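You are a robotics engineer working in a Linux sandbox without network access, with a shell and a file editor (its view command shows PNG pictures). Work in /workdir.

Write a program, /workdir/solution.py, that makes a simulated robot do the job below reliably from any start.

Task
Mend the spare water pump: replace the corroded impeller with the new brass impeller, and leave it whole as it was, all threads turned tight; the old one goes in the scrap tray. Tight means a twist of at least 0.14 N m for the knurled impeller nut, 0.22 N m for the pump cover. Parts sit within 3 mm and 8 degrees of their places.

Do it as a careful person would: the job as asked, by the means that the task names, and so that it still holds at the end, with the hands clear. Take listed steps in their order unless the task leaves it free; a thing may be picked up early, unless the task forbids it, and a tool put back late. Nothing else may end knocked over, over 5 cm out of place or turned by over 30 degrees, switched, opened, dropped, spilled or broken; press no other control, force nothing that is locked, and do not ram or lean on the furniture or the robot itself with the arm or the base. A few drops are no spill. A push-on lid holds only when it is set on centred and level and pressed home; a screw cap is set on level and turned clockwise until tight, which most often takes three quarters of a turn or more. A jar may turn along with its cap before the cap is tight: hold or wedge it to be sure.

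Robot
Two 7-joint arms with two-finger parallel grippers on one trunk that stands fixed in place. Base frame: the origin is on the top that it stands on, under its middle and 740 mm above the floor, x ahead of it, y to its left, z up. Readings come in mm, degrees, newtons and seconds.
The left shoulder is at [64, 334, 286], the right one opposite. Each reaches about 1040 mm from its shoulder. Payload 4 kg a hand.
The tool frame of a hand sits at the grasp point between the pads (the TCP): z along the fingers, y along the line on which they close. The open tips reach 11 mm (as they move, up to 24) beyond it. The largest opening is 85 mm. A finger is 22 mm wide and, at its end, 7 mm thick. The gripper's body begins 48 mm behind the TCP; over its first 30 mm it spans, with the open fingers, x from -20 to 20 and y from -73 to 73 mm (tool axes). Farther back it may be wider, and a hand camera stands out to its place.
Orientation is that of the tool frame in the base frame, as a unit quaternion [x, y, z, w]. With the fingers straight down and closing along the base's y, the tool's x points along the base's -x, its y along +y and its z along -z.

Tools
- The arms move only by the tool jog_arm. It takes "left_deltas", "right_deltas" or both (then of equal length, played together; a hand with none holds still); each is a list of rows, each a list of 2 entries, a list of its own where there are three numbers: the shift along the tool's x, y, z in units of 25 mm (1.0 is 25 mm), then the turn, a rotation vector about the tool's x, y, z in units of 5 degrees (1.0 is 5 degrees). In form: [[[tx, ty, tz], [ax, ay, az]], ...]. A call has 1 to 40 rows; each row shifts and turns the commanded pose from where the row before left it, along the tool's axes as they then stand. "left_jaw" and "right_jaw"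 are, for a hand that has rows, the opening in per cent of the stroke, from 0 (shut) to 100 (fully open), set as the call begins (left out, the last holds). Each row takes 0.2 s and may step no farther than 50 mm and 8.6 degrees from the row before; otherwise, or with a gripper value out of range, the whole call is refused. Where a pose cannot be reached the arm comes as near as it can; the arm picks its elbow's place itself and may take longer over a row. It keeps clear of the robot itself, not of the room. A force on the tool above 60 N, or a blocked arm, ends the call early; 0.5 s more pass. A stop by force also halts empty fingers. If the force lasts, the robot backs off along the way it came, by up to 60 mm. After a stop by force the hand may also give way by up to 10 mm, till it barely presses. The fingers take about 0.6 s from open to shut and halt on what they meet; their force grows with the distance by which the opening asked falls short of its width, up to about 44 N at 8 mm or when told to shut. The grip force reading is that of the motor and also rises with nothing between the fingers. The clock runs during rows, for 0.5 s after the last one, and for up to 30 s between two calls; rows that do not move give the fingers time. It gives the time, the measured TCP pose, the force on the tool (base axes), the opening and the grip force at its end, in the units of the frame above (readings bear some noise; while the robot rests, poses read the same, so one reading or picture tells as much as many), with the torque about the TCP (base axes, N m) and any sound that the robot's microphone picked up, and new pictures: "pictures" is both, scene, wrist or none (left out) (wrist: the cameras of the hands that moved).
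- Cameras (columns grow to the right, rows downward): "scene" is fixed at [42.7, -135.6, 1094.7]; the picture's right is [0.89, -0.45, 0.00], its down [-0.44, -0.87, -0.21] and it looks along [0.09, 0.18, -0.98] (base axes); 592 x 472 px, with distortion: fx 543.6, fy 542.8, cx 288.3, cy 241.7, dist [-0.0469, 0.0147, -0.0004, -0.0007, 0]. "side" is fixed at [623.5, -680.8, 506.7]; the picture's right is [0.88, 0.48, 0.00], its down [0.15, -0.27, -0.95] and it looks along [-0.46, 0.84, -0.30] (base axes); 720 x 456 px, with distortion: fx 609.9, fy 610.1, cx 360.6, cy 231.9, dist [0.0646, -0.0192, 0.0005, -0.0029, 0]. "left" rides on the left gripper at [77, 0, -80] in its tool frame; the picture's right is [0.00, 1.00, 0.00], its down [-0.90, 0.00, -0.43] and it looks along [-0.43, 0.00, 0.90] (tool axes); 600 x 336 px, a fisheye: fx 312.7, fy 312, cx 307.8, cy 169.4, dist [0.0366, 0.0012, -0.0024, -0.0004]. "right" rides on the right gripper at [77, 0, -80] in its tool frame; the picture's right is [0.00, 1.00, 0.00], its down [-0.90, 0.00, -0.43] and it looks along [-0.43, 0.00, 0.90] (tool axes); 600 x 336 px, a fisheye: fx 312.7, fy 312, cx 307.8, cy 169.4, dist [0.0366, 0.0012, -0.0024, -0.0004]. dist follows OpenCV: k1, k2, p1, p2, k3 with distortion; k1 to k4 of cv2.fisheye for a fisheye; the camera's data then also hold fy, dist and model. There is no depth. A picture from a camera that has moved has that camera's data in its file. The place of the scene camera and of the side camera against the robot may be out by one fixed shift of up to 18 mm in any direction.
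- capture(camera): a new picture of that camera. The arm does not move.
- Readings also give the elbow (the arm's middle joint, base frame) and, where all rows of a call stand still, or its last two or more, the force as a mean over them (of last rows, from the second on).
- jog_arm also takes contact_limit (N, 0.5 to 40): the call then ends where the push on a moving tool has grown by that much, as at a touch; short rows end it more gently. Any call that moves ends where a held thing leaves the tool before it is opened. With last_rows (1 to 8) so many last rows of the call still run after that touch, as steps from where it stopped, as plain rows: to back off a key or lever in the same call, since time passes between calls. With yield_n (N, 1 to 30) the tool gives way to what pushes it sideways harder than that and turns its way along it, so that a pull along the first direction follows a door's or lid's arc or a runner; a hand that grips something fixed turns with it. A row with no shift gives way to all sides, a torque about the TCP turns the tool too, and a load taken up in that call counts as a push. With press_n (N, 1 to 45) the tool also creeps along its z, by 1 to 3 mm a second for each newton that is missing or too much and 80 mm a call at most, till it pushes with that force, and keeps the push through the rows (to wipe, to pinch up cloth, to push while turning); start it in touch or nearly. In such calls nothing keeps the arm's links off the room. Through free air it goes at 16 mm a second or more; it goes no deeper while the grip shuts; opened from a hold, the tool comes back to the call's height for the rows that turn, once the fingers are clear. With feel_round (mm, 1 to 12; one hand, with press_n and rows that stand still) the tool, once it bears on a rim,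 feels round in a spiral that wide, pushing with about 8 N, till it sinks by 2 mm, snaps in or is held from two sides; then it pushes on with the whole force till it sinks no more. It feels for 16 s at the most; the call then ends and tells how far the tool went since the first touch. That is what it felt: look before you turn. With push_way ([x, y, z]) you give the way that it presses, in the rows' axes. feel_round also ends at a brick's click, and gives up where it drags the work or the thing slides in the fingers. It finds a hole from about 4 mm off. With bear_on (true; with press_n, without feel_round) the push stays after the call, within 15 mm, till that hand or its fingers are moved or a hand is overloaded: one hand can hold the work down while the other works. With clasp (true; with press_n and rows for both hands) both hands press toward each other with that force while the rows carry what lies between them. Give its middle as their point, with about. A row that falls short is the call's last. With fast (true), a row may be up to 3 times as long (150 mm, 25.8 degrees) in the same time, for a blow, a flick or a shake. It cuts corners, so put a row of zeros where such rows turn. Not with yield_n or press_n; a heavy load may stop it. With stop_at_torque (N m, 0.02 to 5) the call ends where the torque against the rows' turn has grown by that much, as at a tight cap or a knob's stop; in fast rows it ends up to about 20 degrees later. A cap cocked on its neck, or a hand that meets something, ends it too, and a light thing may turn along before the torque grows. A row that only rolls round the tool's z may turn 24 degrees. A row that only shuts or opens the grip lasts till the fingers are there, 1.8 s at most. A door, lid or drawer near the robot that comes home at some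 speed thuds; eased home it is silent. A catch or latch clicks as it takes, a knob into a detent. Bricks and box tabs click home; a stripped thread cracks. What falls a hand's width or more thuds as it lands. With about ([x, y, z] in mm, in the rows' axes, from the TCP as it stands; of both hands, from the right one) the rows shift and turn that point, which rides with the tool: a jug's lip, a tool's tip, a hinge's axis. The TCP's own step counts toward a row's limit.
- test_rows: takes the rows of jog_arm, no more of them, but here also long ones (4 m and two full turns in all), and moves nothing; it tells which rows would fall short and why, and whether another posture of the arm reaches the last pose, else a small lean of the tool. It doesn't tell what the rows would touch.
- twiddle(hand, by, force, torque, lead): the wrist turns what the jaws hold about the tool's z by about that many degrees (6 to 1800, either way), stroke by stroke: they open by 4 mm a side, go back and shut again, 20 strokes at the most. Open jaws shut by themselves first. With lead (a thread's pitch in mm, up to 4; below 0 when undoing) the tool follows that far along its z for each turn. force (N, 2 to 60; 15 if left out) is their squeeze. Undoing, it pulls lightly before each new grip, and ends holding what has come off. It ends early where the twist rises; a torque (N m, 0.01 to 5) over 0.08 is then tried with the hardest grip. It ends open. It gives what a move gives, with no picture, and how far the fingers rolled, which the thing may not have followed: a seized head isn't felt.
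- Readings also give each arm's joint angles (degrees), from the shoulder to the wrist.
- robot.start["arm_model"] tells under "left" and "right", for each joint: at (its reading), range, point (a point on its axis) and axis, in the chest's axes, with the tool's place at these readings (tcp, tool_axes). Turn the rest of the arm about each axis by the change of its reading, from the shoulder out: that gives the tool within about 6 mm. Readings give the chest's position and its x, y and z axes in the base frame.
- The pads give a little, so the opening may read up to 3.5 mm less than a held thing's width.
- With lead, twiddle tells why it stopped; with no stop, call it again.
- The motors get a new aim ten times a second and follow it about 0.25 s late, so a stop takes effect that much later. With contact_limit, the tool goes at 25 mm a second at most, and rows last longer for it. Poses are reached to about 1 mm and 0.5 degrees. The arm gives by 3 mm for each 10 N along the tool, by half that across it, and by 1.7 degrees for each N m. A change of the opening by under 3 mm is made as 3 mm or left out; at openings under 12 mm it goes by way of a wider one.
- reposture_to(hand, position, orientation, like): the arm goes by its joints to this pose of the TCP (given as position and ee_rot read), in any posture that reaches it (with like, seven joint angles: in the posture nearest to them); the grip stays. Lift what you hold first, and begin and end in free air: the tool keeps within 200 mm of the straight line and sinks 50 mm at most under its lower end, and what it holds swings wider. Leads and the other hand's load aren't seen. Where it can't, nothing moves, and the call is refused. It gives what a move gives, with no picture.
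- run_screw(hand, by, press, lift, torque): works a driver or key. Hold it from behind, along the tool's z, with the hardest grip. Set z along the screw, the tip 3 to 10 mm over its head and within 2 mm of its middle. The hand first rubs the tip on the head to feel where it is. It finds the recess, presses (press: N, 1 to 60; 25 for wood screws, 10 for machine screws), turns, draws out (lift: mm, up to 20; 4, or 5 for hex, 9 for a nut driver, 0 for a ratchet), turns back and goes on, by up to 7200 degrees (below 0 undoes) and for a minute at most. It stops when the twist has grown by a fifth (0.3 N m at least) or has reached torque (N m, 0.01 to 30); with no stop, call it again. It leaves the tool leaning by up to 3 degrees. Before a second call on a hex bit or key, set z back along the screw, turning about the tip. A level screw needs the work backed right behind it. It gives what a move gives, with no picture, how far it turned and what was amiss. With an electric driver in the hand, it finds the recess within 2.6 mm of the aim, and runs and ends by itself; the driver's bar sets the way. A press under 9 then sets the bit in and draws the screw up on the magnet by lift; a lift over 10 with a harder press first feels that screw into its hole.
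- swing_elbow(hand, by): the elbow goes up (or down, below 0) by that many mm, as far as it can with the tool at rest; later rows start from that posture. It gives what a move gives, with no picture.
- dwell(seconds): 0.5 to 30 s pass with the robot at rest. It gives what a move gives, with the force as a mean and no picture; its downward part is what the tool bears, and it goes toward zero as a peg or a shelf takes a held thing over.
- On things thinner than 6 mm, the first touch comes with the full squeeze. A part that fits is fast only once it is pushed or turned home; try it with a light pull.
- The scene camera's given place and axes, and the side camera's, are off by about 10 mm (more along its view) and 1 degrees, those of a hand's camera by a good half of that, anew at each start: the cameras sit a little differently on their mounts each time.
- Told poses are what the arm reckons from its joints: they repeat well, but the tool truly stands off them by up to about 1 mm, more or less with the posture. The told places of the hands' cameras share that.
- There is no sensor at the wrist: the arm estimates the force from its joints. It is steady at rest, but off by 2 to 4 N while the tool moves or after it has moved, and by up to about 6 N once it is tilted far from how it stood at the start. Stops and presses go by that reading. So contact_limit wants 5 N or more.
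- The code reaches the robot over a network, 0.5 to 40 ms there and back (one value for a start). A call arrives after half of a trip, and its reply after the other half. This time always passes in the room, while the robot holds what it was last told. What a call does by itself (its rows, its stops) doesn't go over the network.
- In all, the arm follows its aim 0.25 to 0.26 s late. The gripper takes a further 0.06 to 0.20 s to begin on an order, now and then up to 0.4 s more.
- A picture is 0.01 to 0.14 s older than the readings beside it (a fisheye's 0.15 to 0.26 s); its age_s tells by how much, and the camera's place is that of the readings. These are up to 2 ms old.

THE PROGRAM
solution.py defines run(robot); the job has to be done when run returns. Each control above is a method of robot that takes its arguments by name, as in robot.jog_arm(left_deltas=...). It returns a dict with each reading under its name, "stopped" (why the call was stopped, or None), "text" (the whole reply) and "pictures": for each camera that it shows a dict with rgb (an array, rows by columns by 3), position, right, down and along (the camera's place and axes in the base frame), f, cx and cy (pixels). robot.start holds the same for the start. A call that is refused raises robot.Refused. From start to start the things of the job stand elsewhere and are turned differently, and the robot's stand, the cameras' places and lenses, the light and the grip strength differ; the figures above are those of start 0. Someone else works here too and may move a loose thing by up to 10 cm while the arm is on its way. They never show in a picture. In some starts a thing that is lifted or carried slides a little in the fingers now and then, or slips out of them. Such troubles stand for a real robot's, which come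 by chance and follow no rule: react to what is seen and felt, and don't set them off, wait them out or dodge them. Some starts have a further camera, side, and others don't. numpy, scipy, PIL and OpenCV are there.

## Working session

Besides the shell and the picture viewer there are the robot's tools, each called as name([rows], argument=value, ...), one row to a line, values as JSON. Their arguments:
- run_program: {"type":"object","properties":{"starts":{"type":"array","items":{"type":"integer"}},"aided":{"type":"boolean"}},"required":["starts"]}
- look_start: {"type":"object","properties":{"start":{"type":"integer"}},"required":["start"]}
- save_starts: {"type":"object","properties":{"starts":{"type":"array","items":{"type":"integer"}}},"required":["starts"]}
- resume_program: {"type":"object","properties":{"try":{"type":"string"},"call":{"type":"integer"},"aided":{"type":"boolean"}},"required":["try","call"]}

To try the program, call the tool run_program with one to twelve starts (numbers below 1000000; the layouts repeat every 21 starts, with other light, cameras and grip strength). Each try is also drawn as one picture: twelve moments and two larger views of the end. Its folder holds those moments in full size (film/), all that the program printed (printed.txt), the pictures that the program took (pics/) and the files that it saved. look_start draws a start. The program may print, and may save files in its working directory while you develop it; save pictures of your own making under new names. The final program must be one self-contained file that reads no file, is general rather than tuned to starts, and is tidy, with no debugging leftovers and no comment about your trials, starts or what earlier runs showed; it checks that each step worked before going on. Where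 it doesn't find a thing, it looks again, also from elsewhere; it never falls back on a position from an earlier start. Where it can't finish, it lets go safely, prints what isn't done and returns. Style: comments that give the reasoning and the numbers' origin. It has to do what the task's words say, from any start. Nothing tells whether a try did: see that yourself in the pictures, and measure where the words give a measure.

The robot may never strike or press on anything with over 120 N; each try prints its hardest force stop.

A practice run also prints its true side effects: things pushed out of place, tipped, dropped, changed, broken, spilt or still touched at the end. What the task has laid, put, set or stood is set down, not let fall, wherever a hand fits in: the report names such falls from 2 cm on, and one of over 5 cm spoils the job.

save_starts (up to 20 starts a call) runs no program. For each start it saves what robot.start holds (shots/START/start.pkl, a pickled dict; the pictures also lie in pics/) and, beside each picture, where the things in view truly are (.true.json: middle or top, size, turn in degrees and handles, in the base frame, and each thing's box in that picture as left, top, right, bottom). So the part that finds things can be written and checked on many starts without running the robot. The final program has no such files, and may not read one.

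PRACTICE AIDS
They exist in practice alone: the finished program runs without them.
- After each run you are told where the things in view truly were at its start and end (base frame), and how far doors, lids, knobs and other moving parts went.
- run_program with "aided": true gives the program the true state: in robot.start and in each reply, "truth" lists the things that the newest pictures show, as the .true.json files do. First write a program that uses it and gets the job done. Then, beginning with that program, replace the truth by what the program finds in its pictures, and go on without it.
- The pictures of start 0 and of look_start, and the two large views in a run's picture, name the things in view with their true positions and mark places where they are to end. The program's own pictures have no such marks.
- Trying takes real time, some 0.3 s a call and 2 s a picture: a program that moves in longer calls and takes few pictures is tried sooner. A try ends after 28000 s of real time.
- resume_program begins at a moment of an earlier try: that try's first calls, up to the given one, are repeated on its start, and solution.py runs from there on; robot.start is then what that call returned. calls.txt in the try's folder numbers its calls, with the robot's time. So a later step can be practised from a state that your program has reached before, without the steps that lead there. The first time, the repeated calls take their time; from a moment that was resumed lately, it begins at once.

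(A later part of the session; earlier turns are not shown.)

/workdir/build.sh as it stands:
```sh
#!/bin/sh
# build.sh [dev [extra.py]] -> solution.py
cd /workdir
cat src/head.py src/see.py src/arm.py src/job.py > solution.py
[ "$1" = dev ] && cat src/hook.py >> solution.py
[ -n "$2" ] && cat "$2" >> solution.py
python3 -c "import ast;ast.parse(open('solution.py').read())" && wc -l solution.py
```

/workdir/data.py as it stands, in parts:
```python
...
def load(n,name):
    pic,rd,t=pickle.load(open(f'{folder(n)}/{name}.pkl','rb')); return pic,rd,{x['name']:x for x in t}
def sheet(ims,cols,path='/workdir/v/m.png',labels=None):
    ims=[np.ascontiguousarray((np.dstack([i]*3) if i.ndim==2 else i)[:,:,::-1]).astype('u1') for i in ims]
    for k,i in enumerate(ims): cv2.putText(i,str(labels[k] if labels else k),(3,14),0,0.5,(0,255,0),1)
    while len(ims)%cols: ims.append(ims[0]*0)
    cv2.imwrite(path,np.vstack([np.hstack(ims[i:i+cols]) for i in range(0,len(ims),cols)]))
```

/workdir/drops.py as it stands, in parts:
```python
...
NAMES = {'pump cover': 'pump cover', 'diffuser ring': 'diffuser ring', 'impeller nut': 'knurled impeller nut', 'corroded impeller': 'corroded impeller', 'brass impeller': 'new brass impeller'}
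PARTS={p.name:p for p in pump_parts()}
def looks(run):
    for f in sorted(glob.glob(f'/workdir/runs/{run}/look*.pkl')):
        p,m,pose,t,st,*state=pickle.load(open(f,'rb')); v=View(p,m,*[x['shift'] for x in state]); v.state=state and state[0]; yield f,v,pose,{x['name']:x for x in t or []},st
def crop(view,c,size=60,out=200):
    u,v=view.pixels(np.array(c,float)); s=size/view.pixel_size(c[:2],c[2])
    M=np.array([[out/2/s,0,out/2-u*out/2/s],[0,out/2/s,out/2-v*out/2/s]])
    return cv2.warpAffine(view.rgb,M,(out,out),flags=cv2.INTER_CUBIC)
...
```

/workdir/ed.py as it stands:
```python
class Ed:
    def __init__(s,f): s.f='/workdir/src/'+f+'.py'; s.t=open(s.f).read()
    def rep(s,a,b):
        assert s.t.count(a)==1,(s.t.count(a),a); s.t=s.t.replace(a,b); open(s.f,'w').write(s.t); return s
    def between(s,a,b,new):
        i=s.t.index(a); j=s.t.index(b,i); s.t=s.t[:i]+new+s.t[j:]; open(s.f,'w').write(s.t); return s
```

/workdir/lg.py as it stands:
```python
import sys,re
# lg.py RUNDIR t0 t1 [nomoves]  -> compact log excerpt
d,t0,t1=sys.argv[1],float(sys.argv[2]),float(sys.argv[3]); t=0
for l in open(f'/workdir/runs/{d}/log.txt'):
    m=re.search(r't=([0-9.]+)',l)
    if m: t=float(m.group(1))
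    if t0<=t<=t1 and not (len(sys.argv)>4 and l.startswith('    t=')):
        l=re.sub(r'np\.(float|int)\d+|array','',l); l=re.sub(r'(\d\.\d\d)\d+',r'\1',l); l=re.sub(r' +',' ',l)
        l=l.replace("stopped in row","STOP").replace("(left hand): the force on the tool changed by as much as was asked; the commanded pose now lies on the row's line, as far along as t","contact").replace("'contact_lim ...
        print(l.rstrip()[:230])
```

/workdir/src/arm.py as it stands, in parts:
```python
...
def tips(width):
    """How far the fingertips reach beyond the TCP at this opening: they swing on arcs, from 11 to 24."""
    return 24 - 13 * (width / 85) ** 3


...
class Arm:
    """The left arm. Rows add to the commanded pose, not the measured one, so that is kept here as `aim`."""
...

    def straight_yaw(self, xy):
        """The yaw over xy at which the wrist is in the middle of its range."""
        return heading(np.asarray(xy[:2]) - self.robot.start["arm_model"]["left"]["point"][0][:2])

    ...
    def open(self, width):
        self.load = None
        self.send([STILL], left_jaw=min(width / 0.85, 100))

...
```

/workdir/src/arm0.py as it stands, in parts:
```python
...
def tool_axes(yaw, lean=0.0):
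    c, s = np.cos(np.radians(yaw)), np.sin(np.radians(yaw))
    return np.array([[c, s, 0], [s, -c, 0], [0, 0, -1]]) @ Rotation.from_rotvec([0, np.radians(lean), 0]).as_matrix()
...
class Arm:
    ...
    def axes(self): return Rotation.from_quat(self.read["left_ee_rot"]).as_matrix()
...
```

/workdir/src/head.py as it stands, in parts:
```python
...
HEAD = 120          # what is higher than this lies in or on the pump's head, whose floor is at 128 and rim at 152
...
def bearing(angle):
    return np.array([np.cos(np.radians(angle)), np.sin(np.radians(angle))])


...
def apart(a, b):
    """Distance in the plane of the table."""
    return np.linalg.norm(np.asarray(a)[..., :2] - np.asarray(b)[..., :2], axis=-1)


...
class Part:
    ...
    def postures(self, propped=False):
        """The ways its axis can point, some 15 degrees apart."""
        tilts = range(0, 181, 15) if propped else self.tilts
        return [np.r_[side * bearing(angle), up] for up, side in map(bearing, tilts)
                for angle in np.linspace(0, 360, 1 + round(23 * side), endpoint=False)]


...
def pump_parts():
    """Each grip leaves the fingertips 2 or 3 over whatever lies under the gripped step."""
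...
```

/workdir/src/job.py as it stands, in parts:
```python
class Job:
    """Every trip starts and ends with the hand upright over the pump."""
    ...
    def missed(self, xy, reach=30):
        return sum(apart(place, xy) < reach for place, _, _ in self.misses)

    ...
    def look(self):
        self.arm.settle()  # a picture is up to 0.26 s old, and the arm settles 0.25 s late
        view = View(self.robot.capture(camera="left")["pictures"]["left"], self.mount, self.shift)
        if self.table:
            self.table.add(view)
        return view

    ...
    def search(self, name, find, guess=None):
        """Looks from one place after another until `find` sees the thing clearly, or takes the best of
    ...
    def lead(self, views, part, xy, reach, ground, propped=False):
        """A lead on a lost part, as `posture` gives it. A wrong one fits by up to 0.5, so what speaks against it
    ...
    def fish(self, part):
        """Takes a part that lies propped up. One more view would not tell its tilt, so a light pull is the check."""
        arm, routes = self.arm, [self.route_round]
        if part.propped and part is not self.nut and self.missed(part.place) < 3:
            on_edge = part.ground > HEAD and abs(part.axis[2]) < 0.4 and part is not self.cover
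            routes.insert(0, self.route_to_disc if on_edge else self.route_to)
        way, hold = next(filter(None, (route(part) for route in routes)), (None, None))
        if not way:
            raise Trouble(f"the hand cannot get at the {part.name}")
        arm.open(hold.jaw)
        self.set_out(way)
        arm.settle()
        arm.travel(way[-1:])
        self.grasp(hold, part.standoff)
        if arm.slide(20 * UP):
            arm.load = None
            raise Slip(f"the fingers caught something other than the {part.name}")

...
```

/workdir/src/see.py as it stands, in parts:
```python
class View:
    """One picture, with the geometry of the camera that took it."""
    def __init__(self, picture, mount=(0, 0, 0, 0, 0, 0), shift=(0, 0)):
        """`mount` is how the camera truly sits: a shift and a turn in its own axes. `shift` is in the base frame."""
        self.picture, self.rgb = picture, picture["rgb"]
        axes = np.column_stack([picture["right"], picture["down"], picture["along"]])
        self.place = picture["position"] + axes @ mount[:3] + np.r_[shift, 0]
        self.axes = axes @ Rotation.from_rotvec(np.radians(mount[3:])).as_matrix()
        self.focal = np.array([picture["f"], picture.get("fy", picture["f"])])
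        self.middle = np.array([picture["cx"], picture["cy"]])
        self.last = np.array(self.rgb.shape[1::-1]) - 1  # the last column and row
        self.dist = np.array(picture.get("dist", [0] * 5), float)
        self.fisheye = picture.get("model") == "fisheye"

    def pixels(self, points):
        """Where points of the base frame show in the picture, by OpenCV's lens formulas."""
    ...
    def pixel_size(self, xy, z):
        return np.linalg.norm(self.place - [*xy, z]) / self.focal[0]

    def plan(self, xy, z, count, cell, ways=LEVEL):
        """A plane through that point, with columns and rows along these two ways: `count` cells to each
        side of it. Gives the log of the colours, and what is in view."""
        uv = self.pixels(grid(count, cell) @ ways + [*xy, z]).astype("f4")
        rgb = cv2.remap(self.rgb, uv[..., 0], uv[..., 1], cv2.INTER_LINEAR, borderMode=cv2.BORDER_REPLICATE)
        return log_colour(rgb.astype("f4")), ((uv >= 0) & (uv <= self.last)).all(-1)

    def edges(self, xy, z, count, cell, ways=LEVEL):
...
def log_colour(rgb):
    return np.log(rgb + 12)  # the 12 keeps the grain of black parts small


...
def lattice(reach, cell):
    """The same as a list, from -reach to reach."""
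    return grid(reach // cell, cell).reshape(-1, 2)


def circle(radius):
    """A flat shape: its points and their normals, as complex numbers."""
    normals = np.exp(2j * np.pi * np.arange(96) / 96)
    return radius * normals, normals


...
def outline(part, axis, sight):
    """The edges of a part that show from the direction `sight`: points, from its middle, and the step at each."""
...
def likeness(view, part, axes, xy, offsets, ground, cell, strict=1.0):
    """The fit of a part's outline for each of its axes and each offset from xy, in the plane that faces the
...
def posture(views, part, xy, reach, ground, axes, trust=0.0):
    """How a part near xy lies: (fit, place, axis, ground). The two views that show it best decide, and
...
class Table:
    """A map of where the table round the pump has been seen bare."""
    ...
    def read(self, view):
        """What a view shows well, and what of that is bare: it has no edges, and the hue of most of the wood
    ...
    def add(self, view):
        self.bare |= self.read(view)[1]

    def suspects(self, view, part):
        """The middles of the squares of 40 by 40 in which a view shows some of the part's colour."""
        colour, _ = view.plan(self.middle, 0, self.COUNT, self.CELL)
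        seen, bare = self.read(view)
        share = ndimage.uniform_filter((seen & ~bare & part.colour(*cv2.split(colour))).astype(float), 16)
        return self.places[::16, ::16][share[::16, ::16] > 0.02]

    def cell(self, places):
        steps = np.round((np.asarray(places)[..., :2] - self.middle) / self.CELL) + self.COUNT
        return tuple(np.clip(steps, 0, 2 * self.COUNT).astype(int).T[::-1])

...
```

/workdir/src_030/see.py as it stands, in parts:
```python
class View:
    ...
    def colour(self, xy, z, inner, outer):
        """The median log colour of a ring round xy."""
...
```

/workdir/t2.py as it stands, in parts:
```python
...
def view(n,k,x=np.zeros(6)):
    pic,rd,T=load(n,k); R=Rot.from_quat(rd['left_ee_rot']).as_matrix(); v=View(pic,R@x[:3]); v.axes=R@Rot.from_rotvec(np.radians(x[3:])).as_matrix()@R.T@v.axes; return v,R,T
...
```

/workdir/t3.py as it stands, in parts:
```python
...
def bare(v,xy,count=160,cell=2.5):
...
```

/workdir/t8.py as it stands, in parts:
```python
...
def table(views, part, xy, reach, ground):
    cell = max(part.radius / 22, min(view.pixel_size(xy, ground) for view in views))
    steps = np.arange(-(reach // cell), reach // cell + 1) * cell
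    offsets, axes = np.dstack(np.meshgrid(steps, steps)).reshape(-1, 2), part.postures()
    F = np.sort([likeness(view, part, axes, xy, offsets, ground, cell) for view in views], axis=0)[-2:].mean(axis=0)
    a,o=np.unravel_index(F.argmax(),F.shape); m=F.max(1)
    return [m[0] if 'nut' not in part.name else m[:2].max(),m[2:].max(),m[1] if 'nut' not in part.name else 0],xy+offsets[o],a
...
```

```bash
cd /workdir && cat runs/044_start262/printed.txt | cut -c1-700; python3 lg.py 044_start262 100 3000 x | grep -n -E "PART|!!|ROUTE.*\(|FIT|> (refit|put_aside|scrap)" | cut -c1-200 | sed -n 1,400p | awk '/dropped/{f=1} f' | head -70
```

```text
Looking again: (dropped impeller nut).
Looking again: (dropped impeller nut).
Trying another way: the arm did not get where it was sent (stopped in row 13 (left hand): the force on the tool changed by as much as was asked; the commanded pose now lies on the row's line, as far along as the tool got).
Looking again: the fingers missed the impeller nut.
Looking again: the fingers missed the impeller nut.
Stopped: gym cap. Not done: screw the nut tight; put the diffuser ring back; screw the cover tight; see that the corroded impeller is still in the tray; lift the hand clear.
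t=2231 | {'reach': 901, 'look': 141} | t=431 thud | t=431 DROP impeller r48 z213 | t=593 thud | t=593 DROP impeller r163 z125 | t=669 WRONG find_part:impe | t=679 WRONG spot:impeller  | t=725 feel impeller z=177.9 | t=741 WRONG spot:impeller  | t=752 WRONG spot:impeller  | t=785 WRONG spot:impeller  | t=804 WRONG spot:impeller  | t=814 FALSE spot:impeller nu | t=957 WRONG find_part:impe | t=1098 WRONG find_part:impe
77: !! seat Slip('(dropped impeller nut)')
78: !! refit Slip('(dropped impeller nut)')
91: PART None [ 290.2 -192.9] g0 tilt 90 yaw -159 False true (([ 289., -194., 10.]), 115.0, 90) cpu 44.2
92: PART None [ 290.2 -192.9] g0 tilt 90 yaw -159 False true (([ 289., -194., 10.]), 115.0, 90) cpu 72.2
93:> refit:impeller nut t=578
97: ROUTE [ 290.2 -192.9] slant 90 (-90, 20.5, 4, (([ 290.2, -192.9, 63.8]), (21.00), 0)) tests {'ok': 1}
100: FIT 0.54 (([ 290.2, -193.9]), ([-0.9, -0.5, 0. ]), 0)
101: FIT 0.62 (([ 290.7, -193.9]), ([-0.9, -0.4, 0. ]), 0)
102: PART True [ 290.7 -193.9] g0 tilt 90 yaw -156 False true (([ 289., -194., 10.]), 115.0, 90) cpu 1.0
109: ROUTE [320.6 10.1] slant -90 (-90, 20.5, 5, (([328.8, 31.4, 54.6]), (69.0), 38)) tests {'ok': 1}
110: !! lay_aside Slip('(dropped impeller nut)')
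111: !! refit Slip('(dropped impeller nut)')
119: PART None [ 233. -203.2] g0 tilt 0 yaw -156 False true (([ 293., -172., 108.]), 116.0, 86) WRONG cpu 10.1
120: PART None [ 233. -203.2] g0 tilt 0 yaw -156 False true (([ 293., -172., 108.]), 116.0, 86) WRONG cpu 37.9
121:> refit:impeller nut t=669
126: ROUTE [ 233. -203.2] slant 62 (62, 20.5, 4, (([ 275.6, -184.3, 40.5]), (-156.0), -62)) tests {'ok': 1}
129: FIT 0.90 (([ 233.5, -202.7]), ([0., 0., 1.]), 0)
130: PART True [ 233.6 -202.9] g0 tilt 0 yaw -156 False true (([ 293., -172., 108.]), 116.0, 86) WRONG cpu 0.9
132: ROUTE [ 280.6 -189.9] slant 62 (62, 20.5, 5, (([ 289.6, -166.3, 60.4]), (-111.0), -38)) tests {'ok': 1}
135: FIT 0.85 (([ 280.1, -190.4]), ([0., 0., 1.]), 0)
136: PART True [ 280.2 -190.7] g0 tilt 0 yaw -111 False true (([ 279., -193., 11.]), 163.0, 156) cpu 0.9
138:> refit:impeller nut t=703
140: ROUTE [ 280.2 -190.7] slant 0 (0, 20.5, 4, (([ 280.2, -190.7, 62.5]), (-66.0), 0)) tests {'ok': 1}
143: FIT 0.92 (([ 280.8, -190.7]), ([0., 0., 1.]), 0)
144: PART True [ 281. -191.2] g0 tilt 0 yaw -111 False true (([ 279., -193., 11.]), 163.0, 156) cpu 1.0
150: ROUTE [ 310.6 -139.9] slant -180 (-180, 20.5, 4, (([ 322.8, -107.9, 56. ]), (69.08), 38)) tests {'ok': 1}
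153: FIT 0.58 (([ 307.1, -146.9]), ([ 0., 0., -1.]), 0)
154: PART True [ 306.9 -147.2] g0 tilt 180 yaw 24 False true (([ 311., -142., 12.]), -55.0, 143) WRONG cpu 1.1
156:> refit:impeller nut t=745
158: ROUTE [ 306.9 -147.2] slant 142 (-142, 20.5, 4, (([ 336.6, -133.9, 56.4]), (-155.91), -38)) tests {'joint': 1, 'ok': 1}
161: FIT 0.88 (([ 304.8, -150.4]), ([ 0., 0., -1.]), 0)
162: PART True [ 304.9 -150.5] g0 tilt 180 yaw 24 False true (([ 311., -142., 12.]), -55.0, 143) WRONG cpu 0.9
164: ROUTE [ 310.6 -149.9] slant -142 (-142, 20.5, 4, (([ 324.9, -112.4, 55.9]), (69.08), 38)) tests {'ok': 1}
167: FIT 0.60 (([ 310.6, -145.7]), ([-0.3, -1. , 0. ]), 0)
168: FIT 0.67 (([ 310.1, -145.7]), ([-0.3, -1. , 0. ]), 0)
169: PART True [ 310.1 -145.7] g0 tilt 90 yaw -108 False true (([ 310., -147., 10.]), 160.0, 90) cpu 1.1
171:> refit:impeller nut t=781
174: ROUTE [ 310.1 -145.7] slant 70 (-70, 20.5, 4, (([ 304.5, -162.9, 62.5]), (72.0), -20)) tests {'ok': 1}
177: FIT 0.46 (([ 284.6, -160.3]), ([ 0.9, -0.5, 0. ]), 0)
178: FIT 0.47 (([ 282.4, -164.1]), ([ 0.8, -0.6, 0. ]), 0)
179: PART True [ 282.4 -164.1] g0 tilt 90 yaw -39 False true (([ 310., -147., 10.]), 160.0, 90) WRONG cpu 1.2
181: ROUTE [ 282.4 -164.1] slant -70 (70, 20.5, 4, (([ 296.4, -175.4, 62.5]), (-39.00), 20)) tests {'ok': 1}
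184: FIT 0.36 (([ 310.4, -148.8]), ([-0.3, -1. , 0. ]), 0)
185: FIT 0.52 (([ 310.4, -148.8]), ([-0.4, -0.9, 0. ]), 0)
186: PART True [ 310.4 -148.8] g0 tilt 90 yaw -111 False true (([ 310., -147., 10.]), 160.0, 90) cpu 1.0
188: ROUTE [ 310.4 -148.8] slant 70 (-70, 20.5, 4, (([ 303.9, -165.7, 62.5]), (69.00), -20)) tests {'ok': 1}
191: FIT 0.49 (([ 284.9, -162.3]), ([ 0.9, -0.5, 0. ]), 0)
192: FIT 0.37 (([ 285.5, -161.8]), ([ 0.9, -0.5, 0. ]), 0)
193: PART True [ 285.5 -161.8] g0 tilt 90 yaw -30 False true (([ 310., -147., 10.]), 160.0, 90) WRONG cpu 1.0
195: ROUTE [ 285.5 -161.8] slant -70 (70, 20.5, 4, (([ 301.1, -170.8, 62.5]), (-30.00), 20)) tests {'ok': 1}
198: FIT 0.30 (([ 267.8, -127.4]), ([-0.7, -0.7, 0. ]), 0)
199: PART False [ 285.5 -161.8] g0 tilt 90 yaw -30 False true (([ 310., -147., 10.]), 160.0, 90) cpu 1.0
212: PART None [207. -95.2] g0 tilt 90 yaw -93 False true (([ 310., -147., 10.]), 160.0, 90) WRONG cpu 40.0
213: PART None [207. -95.2] g0 tilt 90 yaw -93 False true (([ 310., -147., 10.]), 160.0, 90) WRONG cpu 67.2
237: PART None [ 109.9 -192. ] g14 tilt 90 yaw -84 False true (([ 310., -147., 10.]), 160.0, 90) WRONG cpu 38.8
238: PART None [ 109.9 -192. ] g14 tilt 90 yaw -84 False true (([ 310., -147., 10.]), 160.0, 90) WRONG cpu 65.2
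262: PART None [ 93. -129.7] g14 tilt 90 yaw -3 False true (([ 310., -147., 10.]), 160.0, 90) WRONG cpu 43.7
263: PART None [ 93. -129.7] g14 tilt 90 yaw -3 False true (([ 310., -147., 10.]), 160.0, 90) WRONG cpu 74.0
287: PART None [164.1 -32.3] g0 tilt 90 yaw 9 False true (([ 310., -147., 10.]), 160.0, 90) WRONG cpu 44.0
288: PART None [164.1 -32.3] g0 tilt 90 yaw 9 False true (([ 310., -147., 10.]), 160.0, 90) WRONG cpu 76.5
295: ROUTE [164.1 -32.3] slant 0 (0, 22, 4, (([161.2, -14.5, 62.4]), (99.0), 20)) tests {'ok': 1}
298: FIT 0.30 (([195.7, -66. ]), ([0.9, 0.5, 0. ]), 0)
299: PART False [164.1 -32.3] g0 tilt 90 yaw 9 False true (([ 310., -147., 10.]), 160.0, 90) cpu 1.2
312: PART None [-92.4 -7.3] g0 tilt 90 yaw 81 False true (([ 310., -147., 10.]), 160.0, 90) WRONG cpu 44.2
313: PART None [-92.4 -7.3] g0 tilt 90 yaw 81 False true (([ 310., -147., 10.]), 160.0, 90) WRONG cpu 77.8
320: ROUTE [-92.4 -7.3] slant 0 (0, 22, 5, (([-107. , -17.9, 62.4]), (-144.0), 20)) tests {'body': 17, 'ok': 1}
323: FIT 0.26 (([-57.4, -8.8]), ([-0.5, 0.9, 0. ]), 0)
324: PART False [-92.4 -7.3] g0 tilt 90 yaw 81 False true (([ 310., -147., 10.]), 160.0, 90) cpu 1.1
336: PART None [ 98.5 248.1] g0 tilt 180 yaw 81 False true (([ 310., -147., 10.]), 160.0, 90) WRONG cpu 31.1
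337: PART None [ 98.5 248.1] g0 tilt 180 yaw 81 False true (([ 310., -147., 10.]), 160.0, 90) WRONG cpu 62.1
```

```bash
cd /workdir && export OMP_NUM_THREADS=1 OPENBLAS_NUM_THREADS=1 && python3 lg.py 044_start262 725 960 x | grep -E "LOOK|PART|spot|find_part" | cut -c1-120 | head -48 | tr '\n' '|' | cut -c1-2500; echo; cat show.py; cat drops.py
```

```text
>>> spot:impeller nut t=740| LOOK 48| PART True [ 306.9 -147.2] g0 tilt 180 yaw 24 False true (([ 311., -142., 12.]), -55.0, 143) WRONG cpu 1.1|>>> spot:impeller nut t=751| LOOK 49| PART True [ 304.9 -150.5] g0 tilt 180 yaw 24 False true (([ 311., -142., 12.]), -55.0, 143) WRONG cpu 0.9|>>> spot:impeller nut t=776| LOOK 50| PART True [ 310.1 -145.7] g0 tilt 90 yaw -108 False true (([ 310., -147., 10.]), 160.0, 90) cpu 1.1|>>> spot:impeller nut t=784| LOOK 51| PART True [ 282.4 -164.1] g0 tilt 90 yaw -39 False true (([ 310., -147., 10.]), 160.0, 90) WRONG cpu 1.2|>>> spot:impeller nut t=793| LOOK 52| PART True [ 310.4 -148.8] g0 tilt 90 yaw -111 False true (([ 310., -147., 10.]), 160.0, 90) cpu 1.0|>>> spot:impeller nut t=803| LOOK 53| PART True [ 285.5 -161.8] g0 tilt 90 yaw -30 False true (([ 310., -147., 10.]), 160.0, 90) WRONG cpu 1.0|>>> spot:impeller nut t=812| LOOK 54| PART False [ 285.5 -161.8] g0 tilt 90 yaw -30 False true (([ 310., -147., 10.]), 160.0, 90) cpu 1.0| LOOK 55| LOOK 56| LOOK 57|>>>> find_part:impeller nut t=833| LOOK 58| LOOK 59| LOOK 60| LOOK 61| LOOK 62| LOOK 63| LOOK 64| PART None [207. -95.2] g0 tilt 90 yaw -93 False true (([ 310., -147., 10.]), 160.0, 90) WRONG cpu 40.0| PART None [207. -95.2] g0 tilt 90 yaw -93 False true (([ 310., -147., 10.]), 160.0, 90) WRONG cpu 67.2|

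# show.py RUN look look ... : pictures with the believed outline of the part in hand of that step
from drops import *
L={int(f[-7:-4]):(f,v,pose,t,st) for f,v,pose,t,st in looks(sys.argv[1])}
ims=[];lab=[]
for n in map(int,sys.argv[2:]):
    f,v,pose,t,st=L[n]; im=v.rgb.copy()
    name=st and st[-1].partition(':')[2]
    if name:
        p=PARTS[name]; vars(p).update(v.state['parts'][name])
        if p.place is not None:
            mid=np.r_[p.place,p.ground+p.height(p.axis)]; s=v.place-mid; s/=np.linalg.norm(s)
            for u in v.pixels(outline(p,p.axis,s)[0]+mid): cv2.circle(im,(int(u[0]),int(u[1])),1,(255,0,255),-1)
    ims.append(im); lab.append(f"{n} {st[-1] if st else ''} lean{pose[2]}")
sheet(ims,2 if len(ims)<5 else 3,labels=lab)
import sys; sys.path.insert(0,'/workdir')
import pickle,glob,numpy as np,cv2
exec(open('/workdir/src/head.py').read()+open('/workdir/src/see.py').read())
from data import sheet
NAMES = {'pump cover': 'pump cover', 'diffuser ring': 'diffuser ring', 'impeller nut': 'knurled impeller nut', 'corroded impeller': 'corroded impeller', 'brass impeller': 'new brass impeller'}
PARTS={p.name:p for p in pump_parts()}
def looks(run):
    for f in sorted(glob.glob(f'/workdir/runs/{run}/look*.pkl')):
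        p,m,pose,t,st,*state=pickle.load(open(f,'rb')); v=View(p,m,*[x['shift'] for x in state]); v.state=state and state[0]; yield f,v,pose,{x['name']:x for x in t or []},st
def crop(view,c,size=60,out=200):
    u,v=view.pixels(np.array(c,float)); s=size/view.pixel_size(c[:2],c[2])
    M=np.array([[out/2/s,0,out/2-u*out/2/s],[0,out/2/s,out/2-v*out/2/s]])
    return cv2.warpAffine(view.rgb,M,(out,out),flags=cv2.INTER_CUBIC)
if __name__=='__main__':
    ims=[];lab=[]
    for d in sorted(glob.glob('/workdir/runs/031_*')):
        run=d.split('/')[-1]; per={}
        for f,view,pose,t,st in looks(run):
            if st and st[0].startswith('drop:') and len(st)==1:
                n=st[0][5:]; x=t.get(NAMES[n])
                if x and (x['tilt']>5 or x['centre'][2]>100): per.setdefault(n,[]).append((crop(view,x['centre'],PARTS[n].radius+22,170),f"{run[9:]}/{f[-6:-4]} t{x['tilt']}"))
        for n,l in per.items():
            for im,la in (l[:1]+l[-2:]): ims.append(im); lab.append(la)
    sheet(ims,9,labels=lab)
```

```bash
cd /workdir && export OMP_NUM_THREADS=1 OPENBLAS_NUM_THREADS=1 && python3 show.py 044_start262 50 51 52 54 58 59
```

```text
(no output)
```

View /workdir/v/m.png

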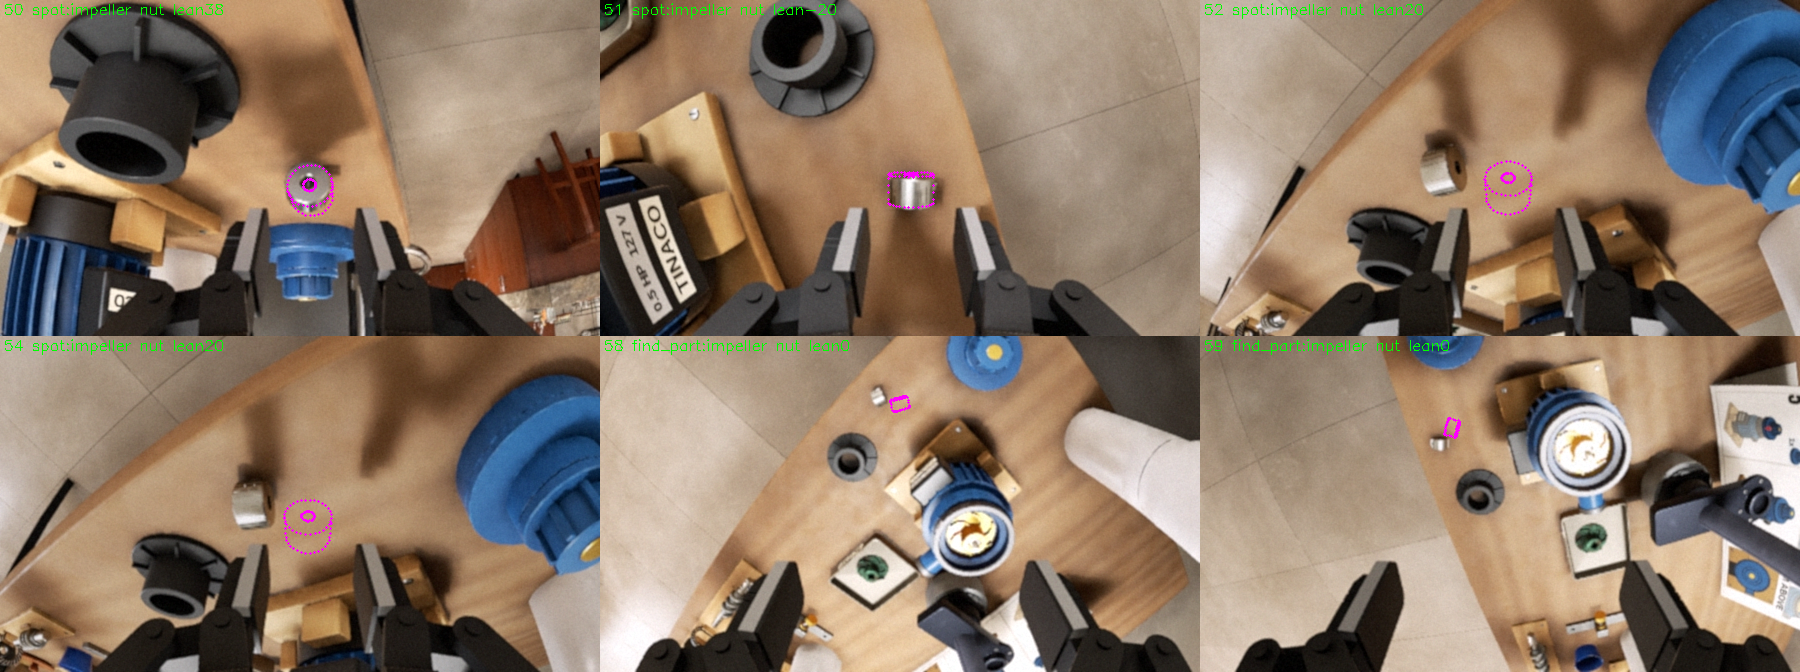

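```bash
cd /workdir && export OMP_NUM_THREADS=1 OPENBLAS_NUM_THREADS=1 && cat > t43.py <<'E'
from drops import *
nut=PARTS['impeller nut']; L={int(f[-7:-4]):(v,pose,st) for f,v,pose,t,st in looks('044_start262')}
xy=np.array([310.,-147]); ax=[np.r_[bearing(a),0] for a in range(-125,-94,5)]; ims=[];lab=[]
for n in (51,52,53,54,58,59,60,61,62,63,64):
    v,pose,st=L[n]; cell=max(.5,v.pixel_size(xy,0)); off=lattice(4,cell)
    f=[likeness(v,nut,ax,xy,off,0,cell,strict=s).max() for s in (0,.4,1)]
    print(n,np.round(f,2),round(cell,2))
    c=crop(v,[*xy,11],25,200); m=nut.colour(*cv2.split(log_colour(cv2.GaussianBlur(c,(0,0),3).astype('f4'))))
    if n<61: ims+= [c,np.dstack([m*255]*3).astype('u1')]; lab+=[str(n),'']
v=L[51][0]; nut.axis=ax[3]
fit,p,a,g=posture([v],nut,xy,35,0,nut.postures(),trust=.06); im=v.rgb.copy(); mid=np.r_[p,11]; s=v.place-mid; s/=np.linalg.norm(s)
for u in v.pixels(outline(nut,a,s)[0]+mid): cv2.circle(im,(int(u[0]),int(u[1])),1,(255,0,255),-1)
ims.append(im[100:300,200:400]);lab.append('%.2f'%fit)
sheet(ims,8,labels=lab)
E
python3 t43.py
```

```text
51 [0.49 0.48 0.48] 0.52
52 [0.64 0.51 0.36] 0.5
53 [0.51 0.45 0.42] 0.52
54 [0.58 0.49 0.36] 0.5
58 [0.65 0.65 0.65] 1.32
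59 [0.62 0.62 0.62] 1.37
60 [0.5 0.5 0.5] 1.36
61 [0. 0. 0.] 1.32
62 [0.53 0.51 0.49] 1.45
63 [0.51 0.51 0.51] 1.71
64 [0. 0. 0.] 1.55
```

View /workdir/v/m.png

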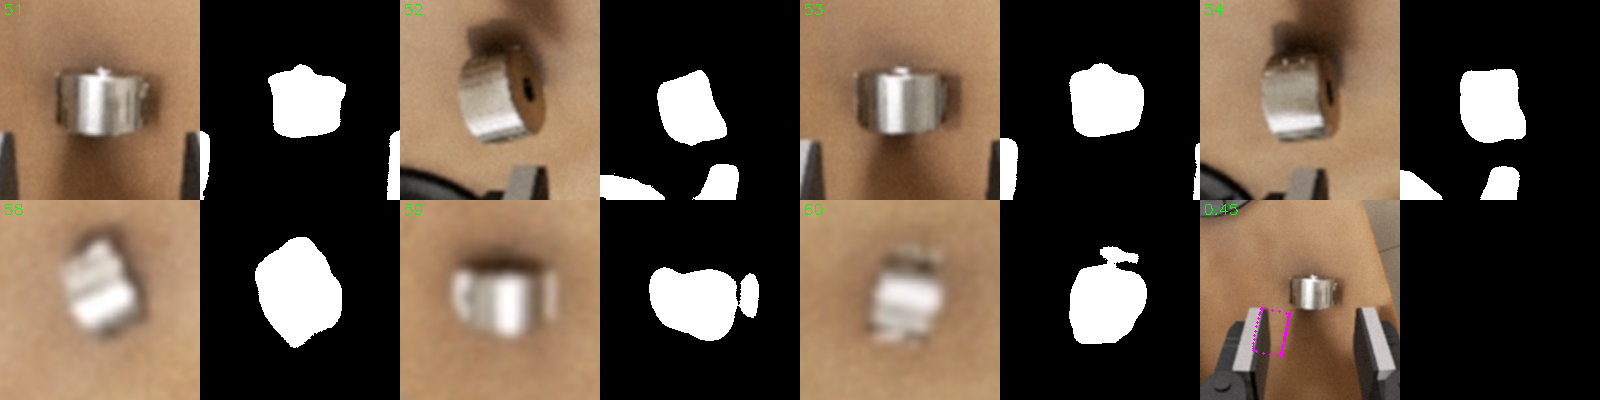

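```bash
cd /workdir && export OMP_NUM_THREADS=1 OPENBLAS_NUM_THREADS=1 && cat t35.py | head -50; cat t34.py | head -40; cat t32.py; ls /tmp/cases 2>/dev/null | wc -l
```

```text
# t35.py OUT [patch.py] [filter]: replay of find_part on the collected cases
import sys,glob,pickle,time
src=''.join(open(f'/workdir/src/{n}.py').read() for n in ('head','see','arm','job'))
exec(src)
if len(sys.argv)>2 and sys.argv[2]!='-': exec(open(sys.argv[2]).read())
cv2.setNumThreads(1)
class Fake(Job):
    def __init__(s): pass
    def leave(s,*a): pass
    def tour(s,g):
        for v in s.views: s.used+=1; s.table.add(v); yield v
_max=max
def max(*a,**k):
    r=_max(*a,**k)
    if 'default' in k: M[:]=[_max([k['key'](x) for x in FOUND() if test(apart(x[1],TRUE))],default=0) for test in (lambda d:d<15,lambda d:d>30)]
    return r
FOUND=lambda: sys._getframe(3 if sys.version_info<(3,12) else 2).f_locals['found']
def unpack(w):
    v=View(w[0]); v.place,v.axes=w[1:]; return v
out=open(sys.argv[1],'w')
for f in sorted(glob.glob('/tmp/cases/*.pkl')):
    tag,name,x,S,bare,before,views=pickle.load(open(f,'rb'))
    if len(sys.argv)>3 and not eval(sys.argv[3]): continue
    J=Fake(); J.parts=J.cover,J.diffuser,J.nut,J.old,J.new=pump_parts(); J.axis,J.tray,J.misses=S['axis'],S['tray'],[]
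    J.table=Table(S['axis'],[(0,0),(64,-334)]); J.table.bare=bare
    for p in J.parts: vars(p).update(S['parts'][p.name])
    p=next(p for p in J.parts if p.name==name); J.before=list(map(unpack,before)); J.views=list(map(unpack,views)); J.used=0; t0=time.process_time(); TRUE=x['centre']; M=[0,0]
    try: J.find_part(p); r=f"err {apart(p.place,TRUE):3.0f} tilt {np.degrees(np.arccos(p.axis[2])):3.0f} g{p.ground}"
    except Trouble: r='NONE'
    print(f"{f[-7:-4]} {tag} {name[:10]} z{TRUE[2]:.0f} t{x['tilt']} -> {r} m {M[0]:.2f}/{M[1]:.2f} v{J.used}/{len(views)} cpu {time.process_time()-t0:.0f}",file=out,flush=True)
# collect find_part cases -> /tmp/cases/NNN.pkl
from drops import *
import os
os.makedirs('/tmp/cases',exist_ok=True); n=0
for run in [d.split('/')[-1] for g in ('03[789]_*','04[012]_*') for d in sorted(glob.glob('/workdir/runs/'+g))]:
    L=list(looks(run)); table=None; i=0; seen=set()
    while i<len(L):
        f,v,pose,t,st=L[i]; S=v.state
        if not S or S['axis'] is None: i+=1; continue
        if table is None:
            table=Table(S['axis'],[(0,0),(64,-334)])
            for _,w,*_ in L[1:i]: table.add(View(w.picture,pickle.load(open(f,'rb'))[1]))
        if st and st[-1].startswith('find_part'):
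            k=i
            while k<len(L) and L[k][4]==st and str(L[k][1].state['misses'])==str(S['misses']): k+=1
            name=st[-1].split(':')[1]; x=L[k-1][1].state['truth'].get(NAMES[name]); key=(name,tuple(x['centre']))
            fresh=any(NAMES[name] in l[3] for l in L[i:k])
            before=[l[1] for l in L if not l[4]][:6]
            if key not in seen and len(st)>1 and (fresh or x['centre'][2]>100) and len(before)>2:
                seen.add(key); n+=1
                pack=lambda w:(w.picture,w.place,w.axes)
                pickle.dump((f"{run[:3]} {run[9:]} {f[-7:-4]}",name,x,S,table.bare.copy(),[pack(w) for w in before],[pack(l[1]) for l in L[i:k]]),open(f'/tmp/cases/{n:03d}.pkl','wb'))
            for l in L[i:k]: table.add(l[1])
            i=k; continue
        table.add(v); i+=1
print(n)
# spot replay: fits, colours, postures on all recorded spot looks
from drops import *
import time
out=[]
for d in sorted(d for g in sys.argv[1:] for d in glob.glob('/workdir/runs/'+g)):
    run=d.split('/')[-1]
    for f in sorted(glob.glob(d+'/look*.pkl')):
        p,m,pose,t,st,*state=pickle.load(open(f,'rb'))
        if not st or not st[-1].startswith('spot') or not state: continue
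        S=state[0]; v=View(p,m,S['shift']); name=st[-1].split(':')[1]
        parts={q.name:q for q in pump_parts()}
        for q in parts.values(): vars(q).update(S['parts'][q.name])
        part=parts[name]; x=S['truth'].get(NAMES[name])
        fit,xy,axis,g=posture([v],part,part.place,35,part.ground,part.postures(),trust=0.06)
        col=bool(v.shows(part,xy,g+part.top/2)); twin={'brass impeller':'corroded impeller','corroded impeller':'brass impeller'}.get(name)
        tw=bool(twin and v.shows(parts[twin],xy,g+part.top/2))
        out.append((run,f[-7:-4],name,fit,col,tw,float(apart(xy,x['centre'])),float(apart(part.place,x['centre'])),round(np.degrees(np.arccos(axis[2]))),x['tilt']))
pickle.dump(out,open('/tmp/spots.pkl','wb'))
120
```

```bash
cd /workdir && export OMP_NUM_THREADS=1 OPENBLAS_NUM_THREADS=1 && cat > t44.py <<'E'
import sys,glob,pickle,time
from drops import looks
exec(''.join(open(f'/workdir/src/{n}.py').read() for n in ('head','see','arm','job')))
L={int(f[-7:-4]):(v,pose,st) for f,v,pose,t,st in looks('044_start262')}
W=lambda w:(lambda v:(setattr(v,'place',w.place),setattr(v,'axes',w.axes),v)[2])(View(w.picture))
S=L[58][0].state; J=Job.__new__(Job); J.parts=J.cover,J.diffuser,J.nut,J.old,J.new=pump_parts(); J.axis,J.tray,J.misses=S['axis'],S['tray'],S['misses']
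for p in J.parts: vars(p).update(S['parts'][p.name])
J.table=Table(S['axis'],[(0,0),(64,-334)])
for n in range(8,58): J.table.add(W(L[n][0]))
J.before=[W(v) for v,p,st in L.values() if not st][:6]; print(len(J.before),J.misses)
xy=np.array([310.,-147]); views=[]
for n in range(58,65):
    v=W(L[n][0]); views.append(v); J.table.add(v); sus=J.table.suspects(v,J.nut)
    near=[s for s in sus if apart(s,xy)<35]
    print(n,len(sus),[(s.round().tolist(),[np.round(a,2).tolist() for a in J.lead([v],J.nut,s,20,0)[:2]]) for s in near], 'all', np.round(J.lead(views,J.nut,xy,10,0)[0],2),'false',np.round(J.lead(views,J.nut,np.array([207,-95.]),10,0)[0],2), J.table.bare[J.table.cell(xy)])
E
python3 t44.py
```

```text
6 [(array([ 285.48, -161.78]), np.float64(-30.00000000000003), 0)]
58 212 [([310.0, -170.0], [0.58, [315.43, -151.66]]), ([310.0, -130.0], [0.65, [310.19, -148.61]])] all 0.65 false 0.39 True
59 191 [([310.0, -170.0], [0.58, [310.19, -150.96]]), ([310.0, -130.0], [0.61, [310.19, -149.39]])] all 0.61 false 0.39 True
60 194 [([310.0, -170.0], [0.32, [307.46, -160.48]]), ([310.0, -130.0], [0.52, [307.48, -146.28]])] all 0.61 false 0.38 True
61 219 [] all 0.61 false 0.44 True
62 226 [([310.0, -170.0], [0.38, [310.19, -150.8]]), ([310.0, -130.0], [0.5, [311.61, -147.12]])] all 0.61 false 0.45 True
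63 184 [([310.0, -170.0], [0.42, [318.83, -151.01]]), ([310.0, -130.0], [0.53, [308.49, -145.26]])] all 0.61 false 0.5 True
64 173 [] all 0.61 false 0.5 True
```

```bash
cd /workdir && export OMP_NUM_THREADS=1 OPENBLAS_NUM_THREADS=1 && python3 - <<'E'
from ed import Ed
s=Ed('see')
s.rep("""        self.last = np.array(self.rgb.shape[1::-1]) - 1  # the last column and row
""","""        self.last = np.array(self.rgb.shape[1::-1]) - 1  # the last column and row
        self.open = np.ones(self.rgb.shape[:2], "u1")    # the pixels that are not hidden
""")
s.rep("""    def plan(self, xy""","""    def hide(self, corners):
        \"\"\"Leaves out of account what the body with these corners covers in the picture.\"\"\"
        cv2.fillConvexPoly(self.open, cv2.convexHull(self.pixels(corners).astype("i4")), 0)

    def plan(self, xy""")
s.rep("""        return log_colour(rgb.astype("f4")), ((uv >= 0) & (uv <= self.last)).all(-1)
""","""        return log_colour(rgb.astype("f4")), cv2.remap(self.open, uv[..., 0], uv[..., 1], cv2.INTER_NEAREST) > 0
""")
a=Ed('arm')
a.rep("""    def straight_yaw(self, xy):""","""    def finger(self, side):
        \"\"\"The corners of the last 45 of a finger, which thickens from 7 to 20 on the way.\"\"\"
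        inner, tip = self.width / 2, tips(self.width)
        outline = (inner, tip), (inner + 7, tip), (inner, tip - 45), (inner + 20, tip - 45)
        return self.place + np.array([(x, side * y, z) for x in (-11, 11) for y, z in outline]) @ self.axes.T

    def straight_yaw(self, xy):""")
j=Ed('job')
j.rep("""self.mount, self.shift)
        if self.table:""","""self.mount, self.shift)
        for side in (-1, 1):  # their grey edges could pass for the nut's
            view.hide(self.arm.finger(side))
        if self.table:""")
j.rep("""        arm, routes = self.arm, [self.route_round]
        if part.propped and part is not self.nut and self.missed(part.place) < 3:
            on_edge = part.ground > HEAD and abs(part.axis[2]) < 0.4 and part is not self.cover
            routes.insert(0, self.route_to_disc if on_edge else self.route_to)
""","""        arm, routes = self.arm, [self.route_round, self.route_to]
        if part.propped and part is not self.nut and self.missed(part.place) < 3:
            on_edge = part.ground > HEAD and abs(part.axis[2]) < 0.4 and part is not self.cover
            routes = [self.route_to_disc if on_edge else self.route_to, self.route_round]
""")
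h=Ed('hook')
h.rep("""self.mount, self.shift)
    state = dict(shift=self.shift,""","""self.mount, self.shift)
    for side in (-1, 1): view.hide(self.arm.finger(side))
    state = dict(fingers=[self.arm.finger(s) for s in (-1, 1)], shift=self.shift,""")
E
cat > t45.py <<'E'
import sys,glob,pickle,re
from drops import looks,sheet
exec(''.join(open(f'/workdir/src/{n}.py').read() for n in ('head','see','arm','job')))
ims=[];lab=[]
for run,ns in (('044_start262',(50,51,52,58)),('044_start259',(16,17)),('044_start253',(1,16,17))):
    W={};w=85
    for l in open(f'runs/{run}/log.txt'):
        m=re.search(r' p=\[(.*?)\].* w=([0-9.]+)',l)
        if m: w=float(m.group(2)); p=np.array(m.group(1).split(),float)
        if l.startswith('    LOOK'): W[int(l.split()[1])]=w,p
    for n in ns:
        pic,m,pose,t,st,S=pickle.load(open(f'runs/{run}/look{n:03d}.pkl','rb')); v=View(pic,m,S['shift'])
        a=Arm.__new__(Arm); a.read={'left_width':W[n][0],'left_position':W[n][1],'left_ee_rot':Rotation.from_matrix(tool_axes(*pose[1:])).as_quat()}
        for s in (-1,1): v.hide(a.finger(s))
        im=v.rgb.copy(); im[(v.open==0)&(cv2.dilate(v.open,np.ones((3,3)))>0)]=(255,0,255); ims.append(im[140:]); lab.append(f'{n} w{W[n][0]}')
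sheet(ims,3,labels=lab)
E
python3 t45.py
```

```text
(no output)
```

View /workdir/v/m.png

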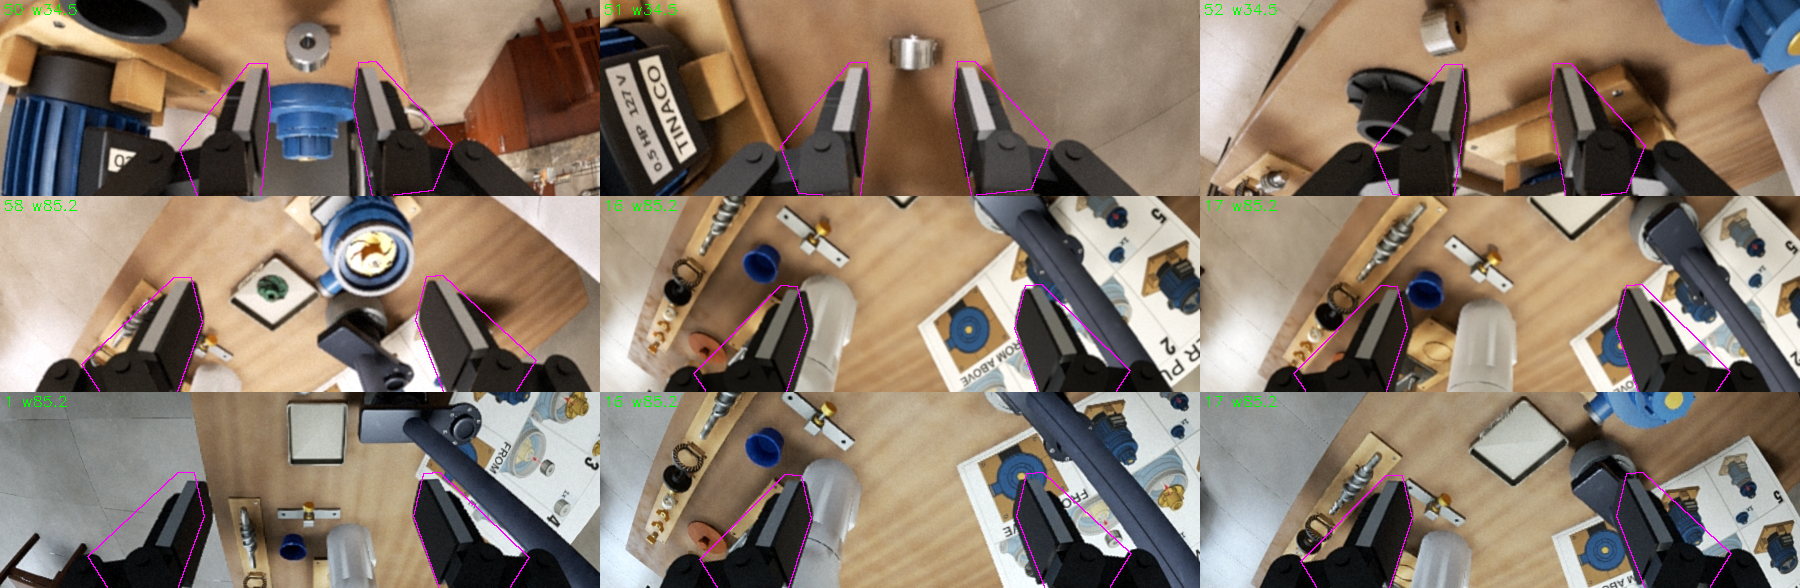

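```bash
cd /workdir && export OMP_NUM_THREADS=1 OPENBLAS_NUM_THREADS=1 && cat > t46.py <<'E'
import sys,glob,pickle,re
from drops import NAMES
exec(''.join(open(f'/workdir/src/{n}.py').read() for n in ('head','see','arm','job')))
out=[]
for d in sorted(d for g in sys.argv[1:] for d in glob.glob('/workdir/runs/'+g)):
    W={};w=85
    for l in open(f'{d}/log.txt'):
        m=re.search(r' p=\[(.*?)\].* w=([0-9.]+)',l)
        if m: w=float(m.group(2)); p=np.array(m.group(1).split(),float)
        if l.startswith('    LOOK'): W[int(l.split()[1])]=w,p
    for n in W:
        try: pic,m,pose,t,st,S=pickle.load(open(f'{d}/look{n:03d}.pkl','rb'))
        except Exception: continue
        if not st or not st[-1].startswith('spot'): continue
        v=View(pic,m,S['shift']); name=st[-1].split(':')[1]; part={q.name:q for q in pump_parts()}[name]; vars(part).update(S['parts'][name]); x=S['truth'].get(NAMES[name])
        a=Arm.__new__(Arm); a.read={'left_width':W[n][0],'left_position':W[n][1],'left_ee_rot':Rotation.from_matrix(tool_axes(*pose[1:])).as_quat()}
        r=[]
        for k in (0,1):
            fit,xy,axis,g=posture([v],part,part.place,35,part.ground,part.postures(),trust=0.06)
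            r+=[round(fit,2),round(float(apart(xy,x['centre']))),round(np.degrees(np.arccos(axis[2])))]
            for s in (-1,1): v.hide(a.finger(s))
        out.append((d[14:],n,name,x['tilt'],*r))
pickle.dump(out,open('/tmp/spots2.pkl','wb'))
print(len(out))
for name in NAMES:
    o=np.array([r[4:] for r in out if r[2]==name and r[5]<8]); print(name,len(o),np.percentile(o[:,0],[0,10,50]),np.percentile(o[:,3],[0,10,50]))
for r in out:
    if abs(r[5]-r[8])>3 or r[6]!=r[9] or (r[4]>.35)!=(r[7]>.35): print(r)
E
timeout 570 python3 t46.py '038_*' '04[24]_*'
```

```text
347
pump cover 63 [0.47 0.65 0.81] [0.47 0.63 0.81]
diffuser ring 61 [0.61 0.68 0.78] [0.61 0.68 0.78]
impeller nut 77 [0.36 0.6  0.88] [0.36 0.6  0.88]
corroded impeller 35 [0.45 0.56 0.81] [0.45 0.56 0.81]
brass impeller 84 [0.39 0.61 0.79] [0.39 0.61 0.79]
('038_start204', 28, 'impeller nut', 0, 0.39, 88, 90, 0.04, 52, 90)
('042_start245', 35, 'brass impeller', 0, 0.1, 79, 90, 0.05, 36, 90)
('042_start248', 104, 'impeller nut', 90, 0.5, 70, 90, 0.46, 1, 90)
('044_start262', 51, 'impeller nut', 90, 0.46, 29, 90, 0.45, 5, 90)
('044_start262', 53, 'impeller nut', 90, 0.49, 29, 90, 0.48, 5, 90)
('044_start262', 54, 'impeller nut', 90, 0.3, 47, 90, 0.29, 1, 90)
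('044_start262', 95, 'impeller nut', 90, 0.3, 140, 90, 0.18, 202, 180)
('044_start262', 106, 'impeller nut', 90, 0.26, 393, 90, 0.23, 403, 90)
('044_start263', 57, 'pump cover', 126, -0.05, 356, 126, -0.06, 348, 0)
```

```bash
cd /workdir && cat > x_find.py <<'E'
_steps = Job.steps
Job.steps = lambda self: _steps(self)[:2] + [("report", lambda: print(self.axis, self.yaws, self.arm.joints, self.arm.read['left_elbow'][2]))]
E
./build.sh dev x_find.py && awk 'length>120' src/head.py src/see.py src/arm.py src/job.py
```

```text
1711 solution.py
```

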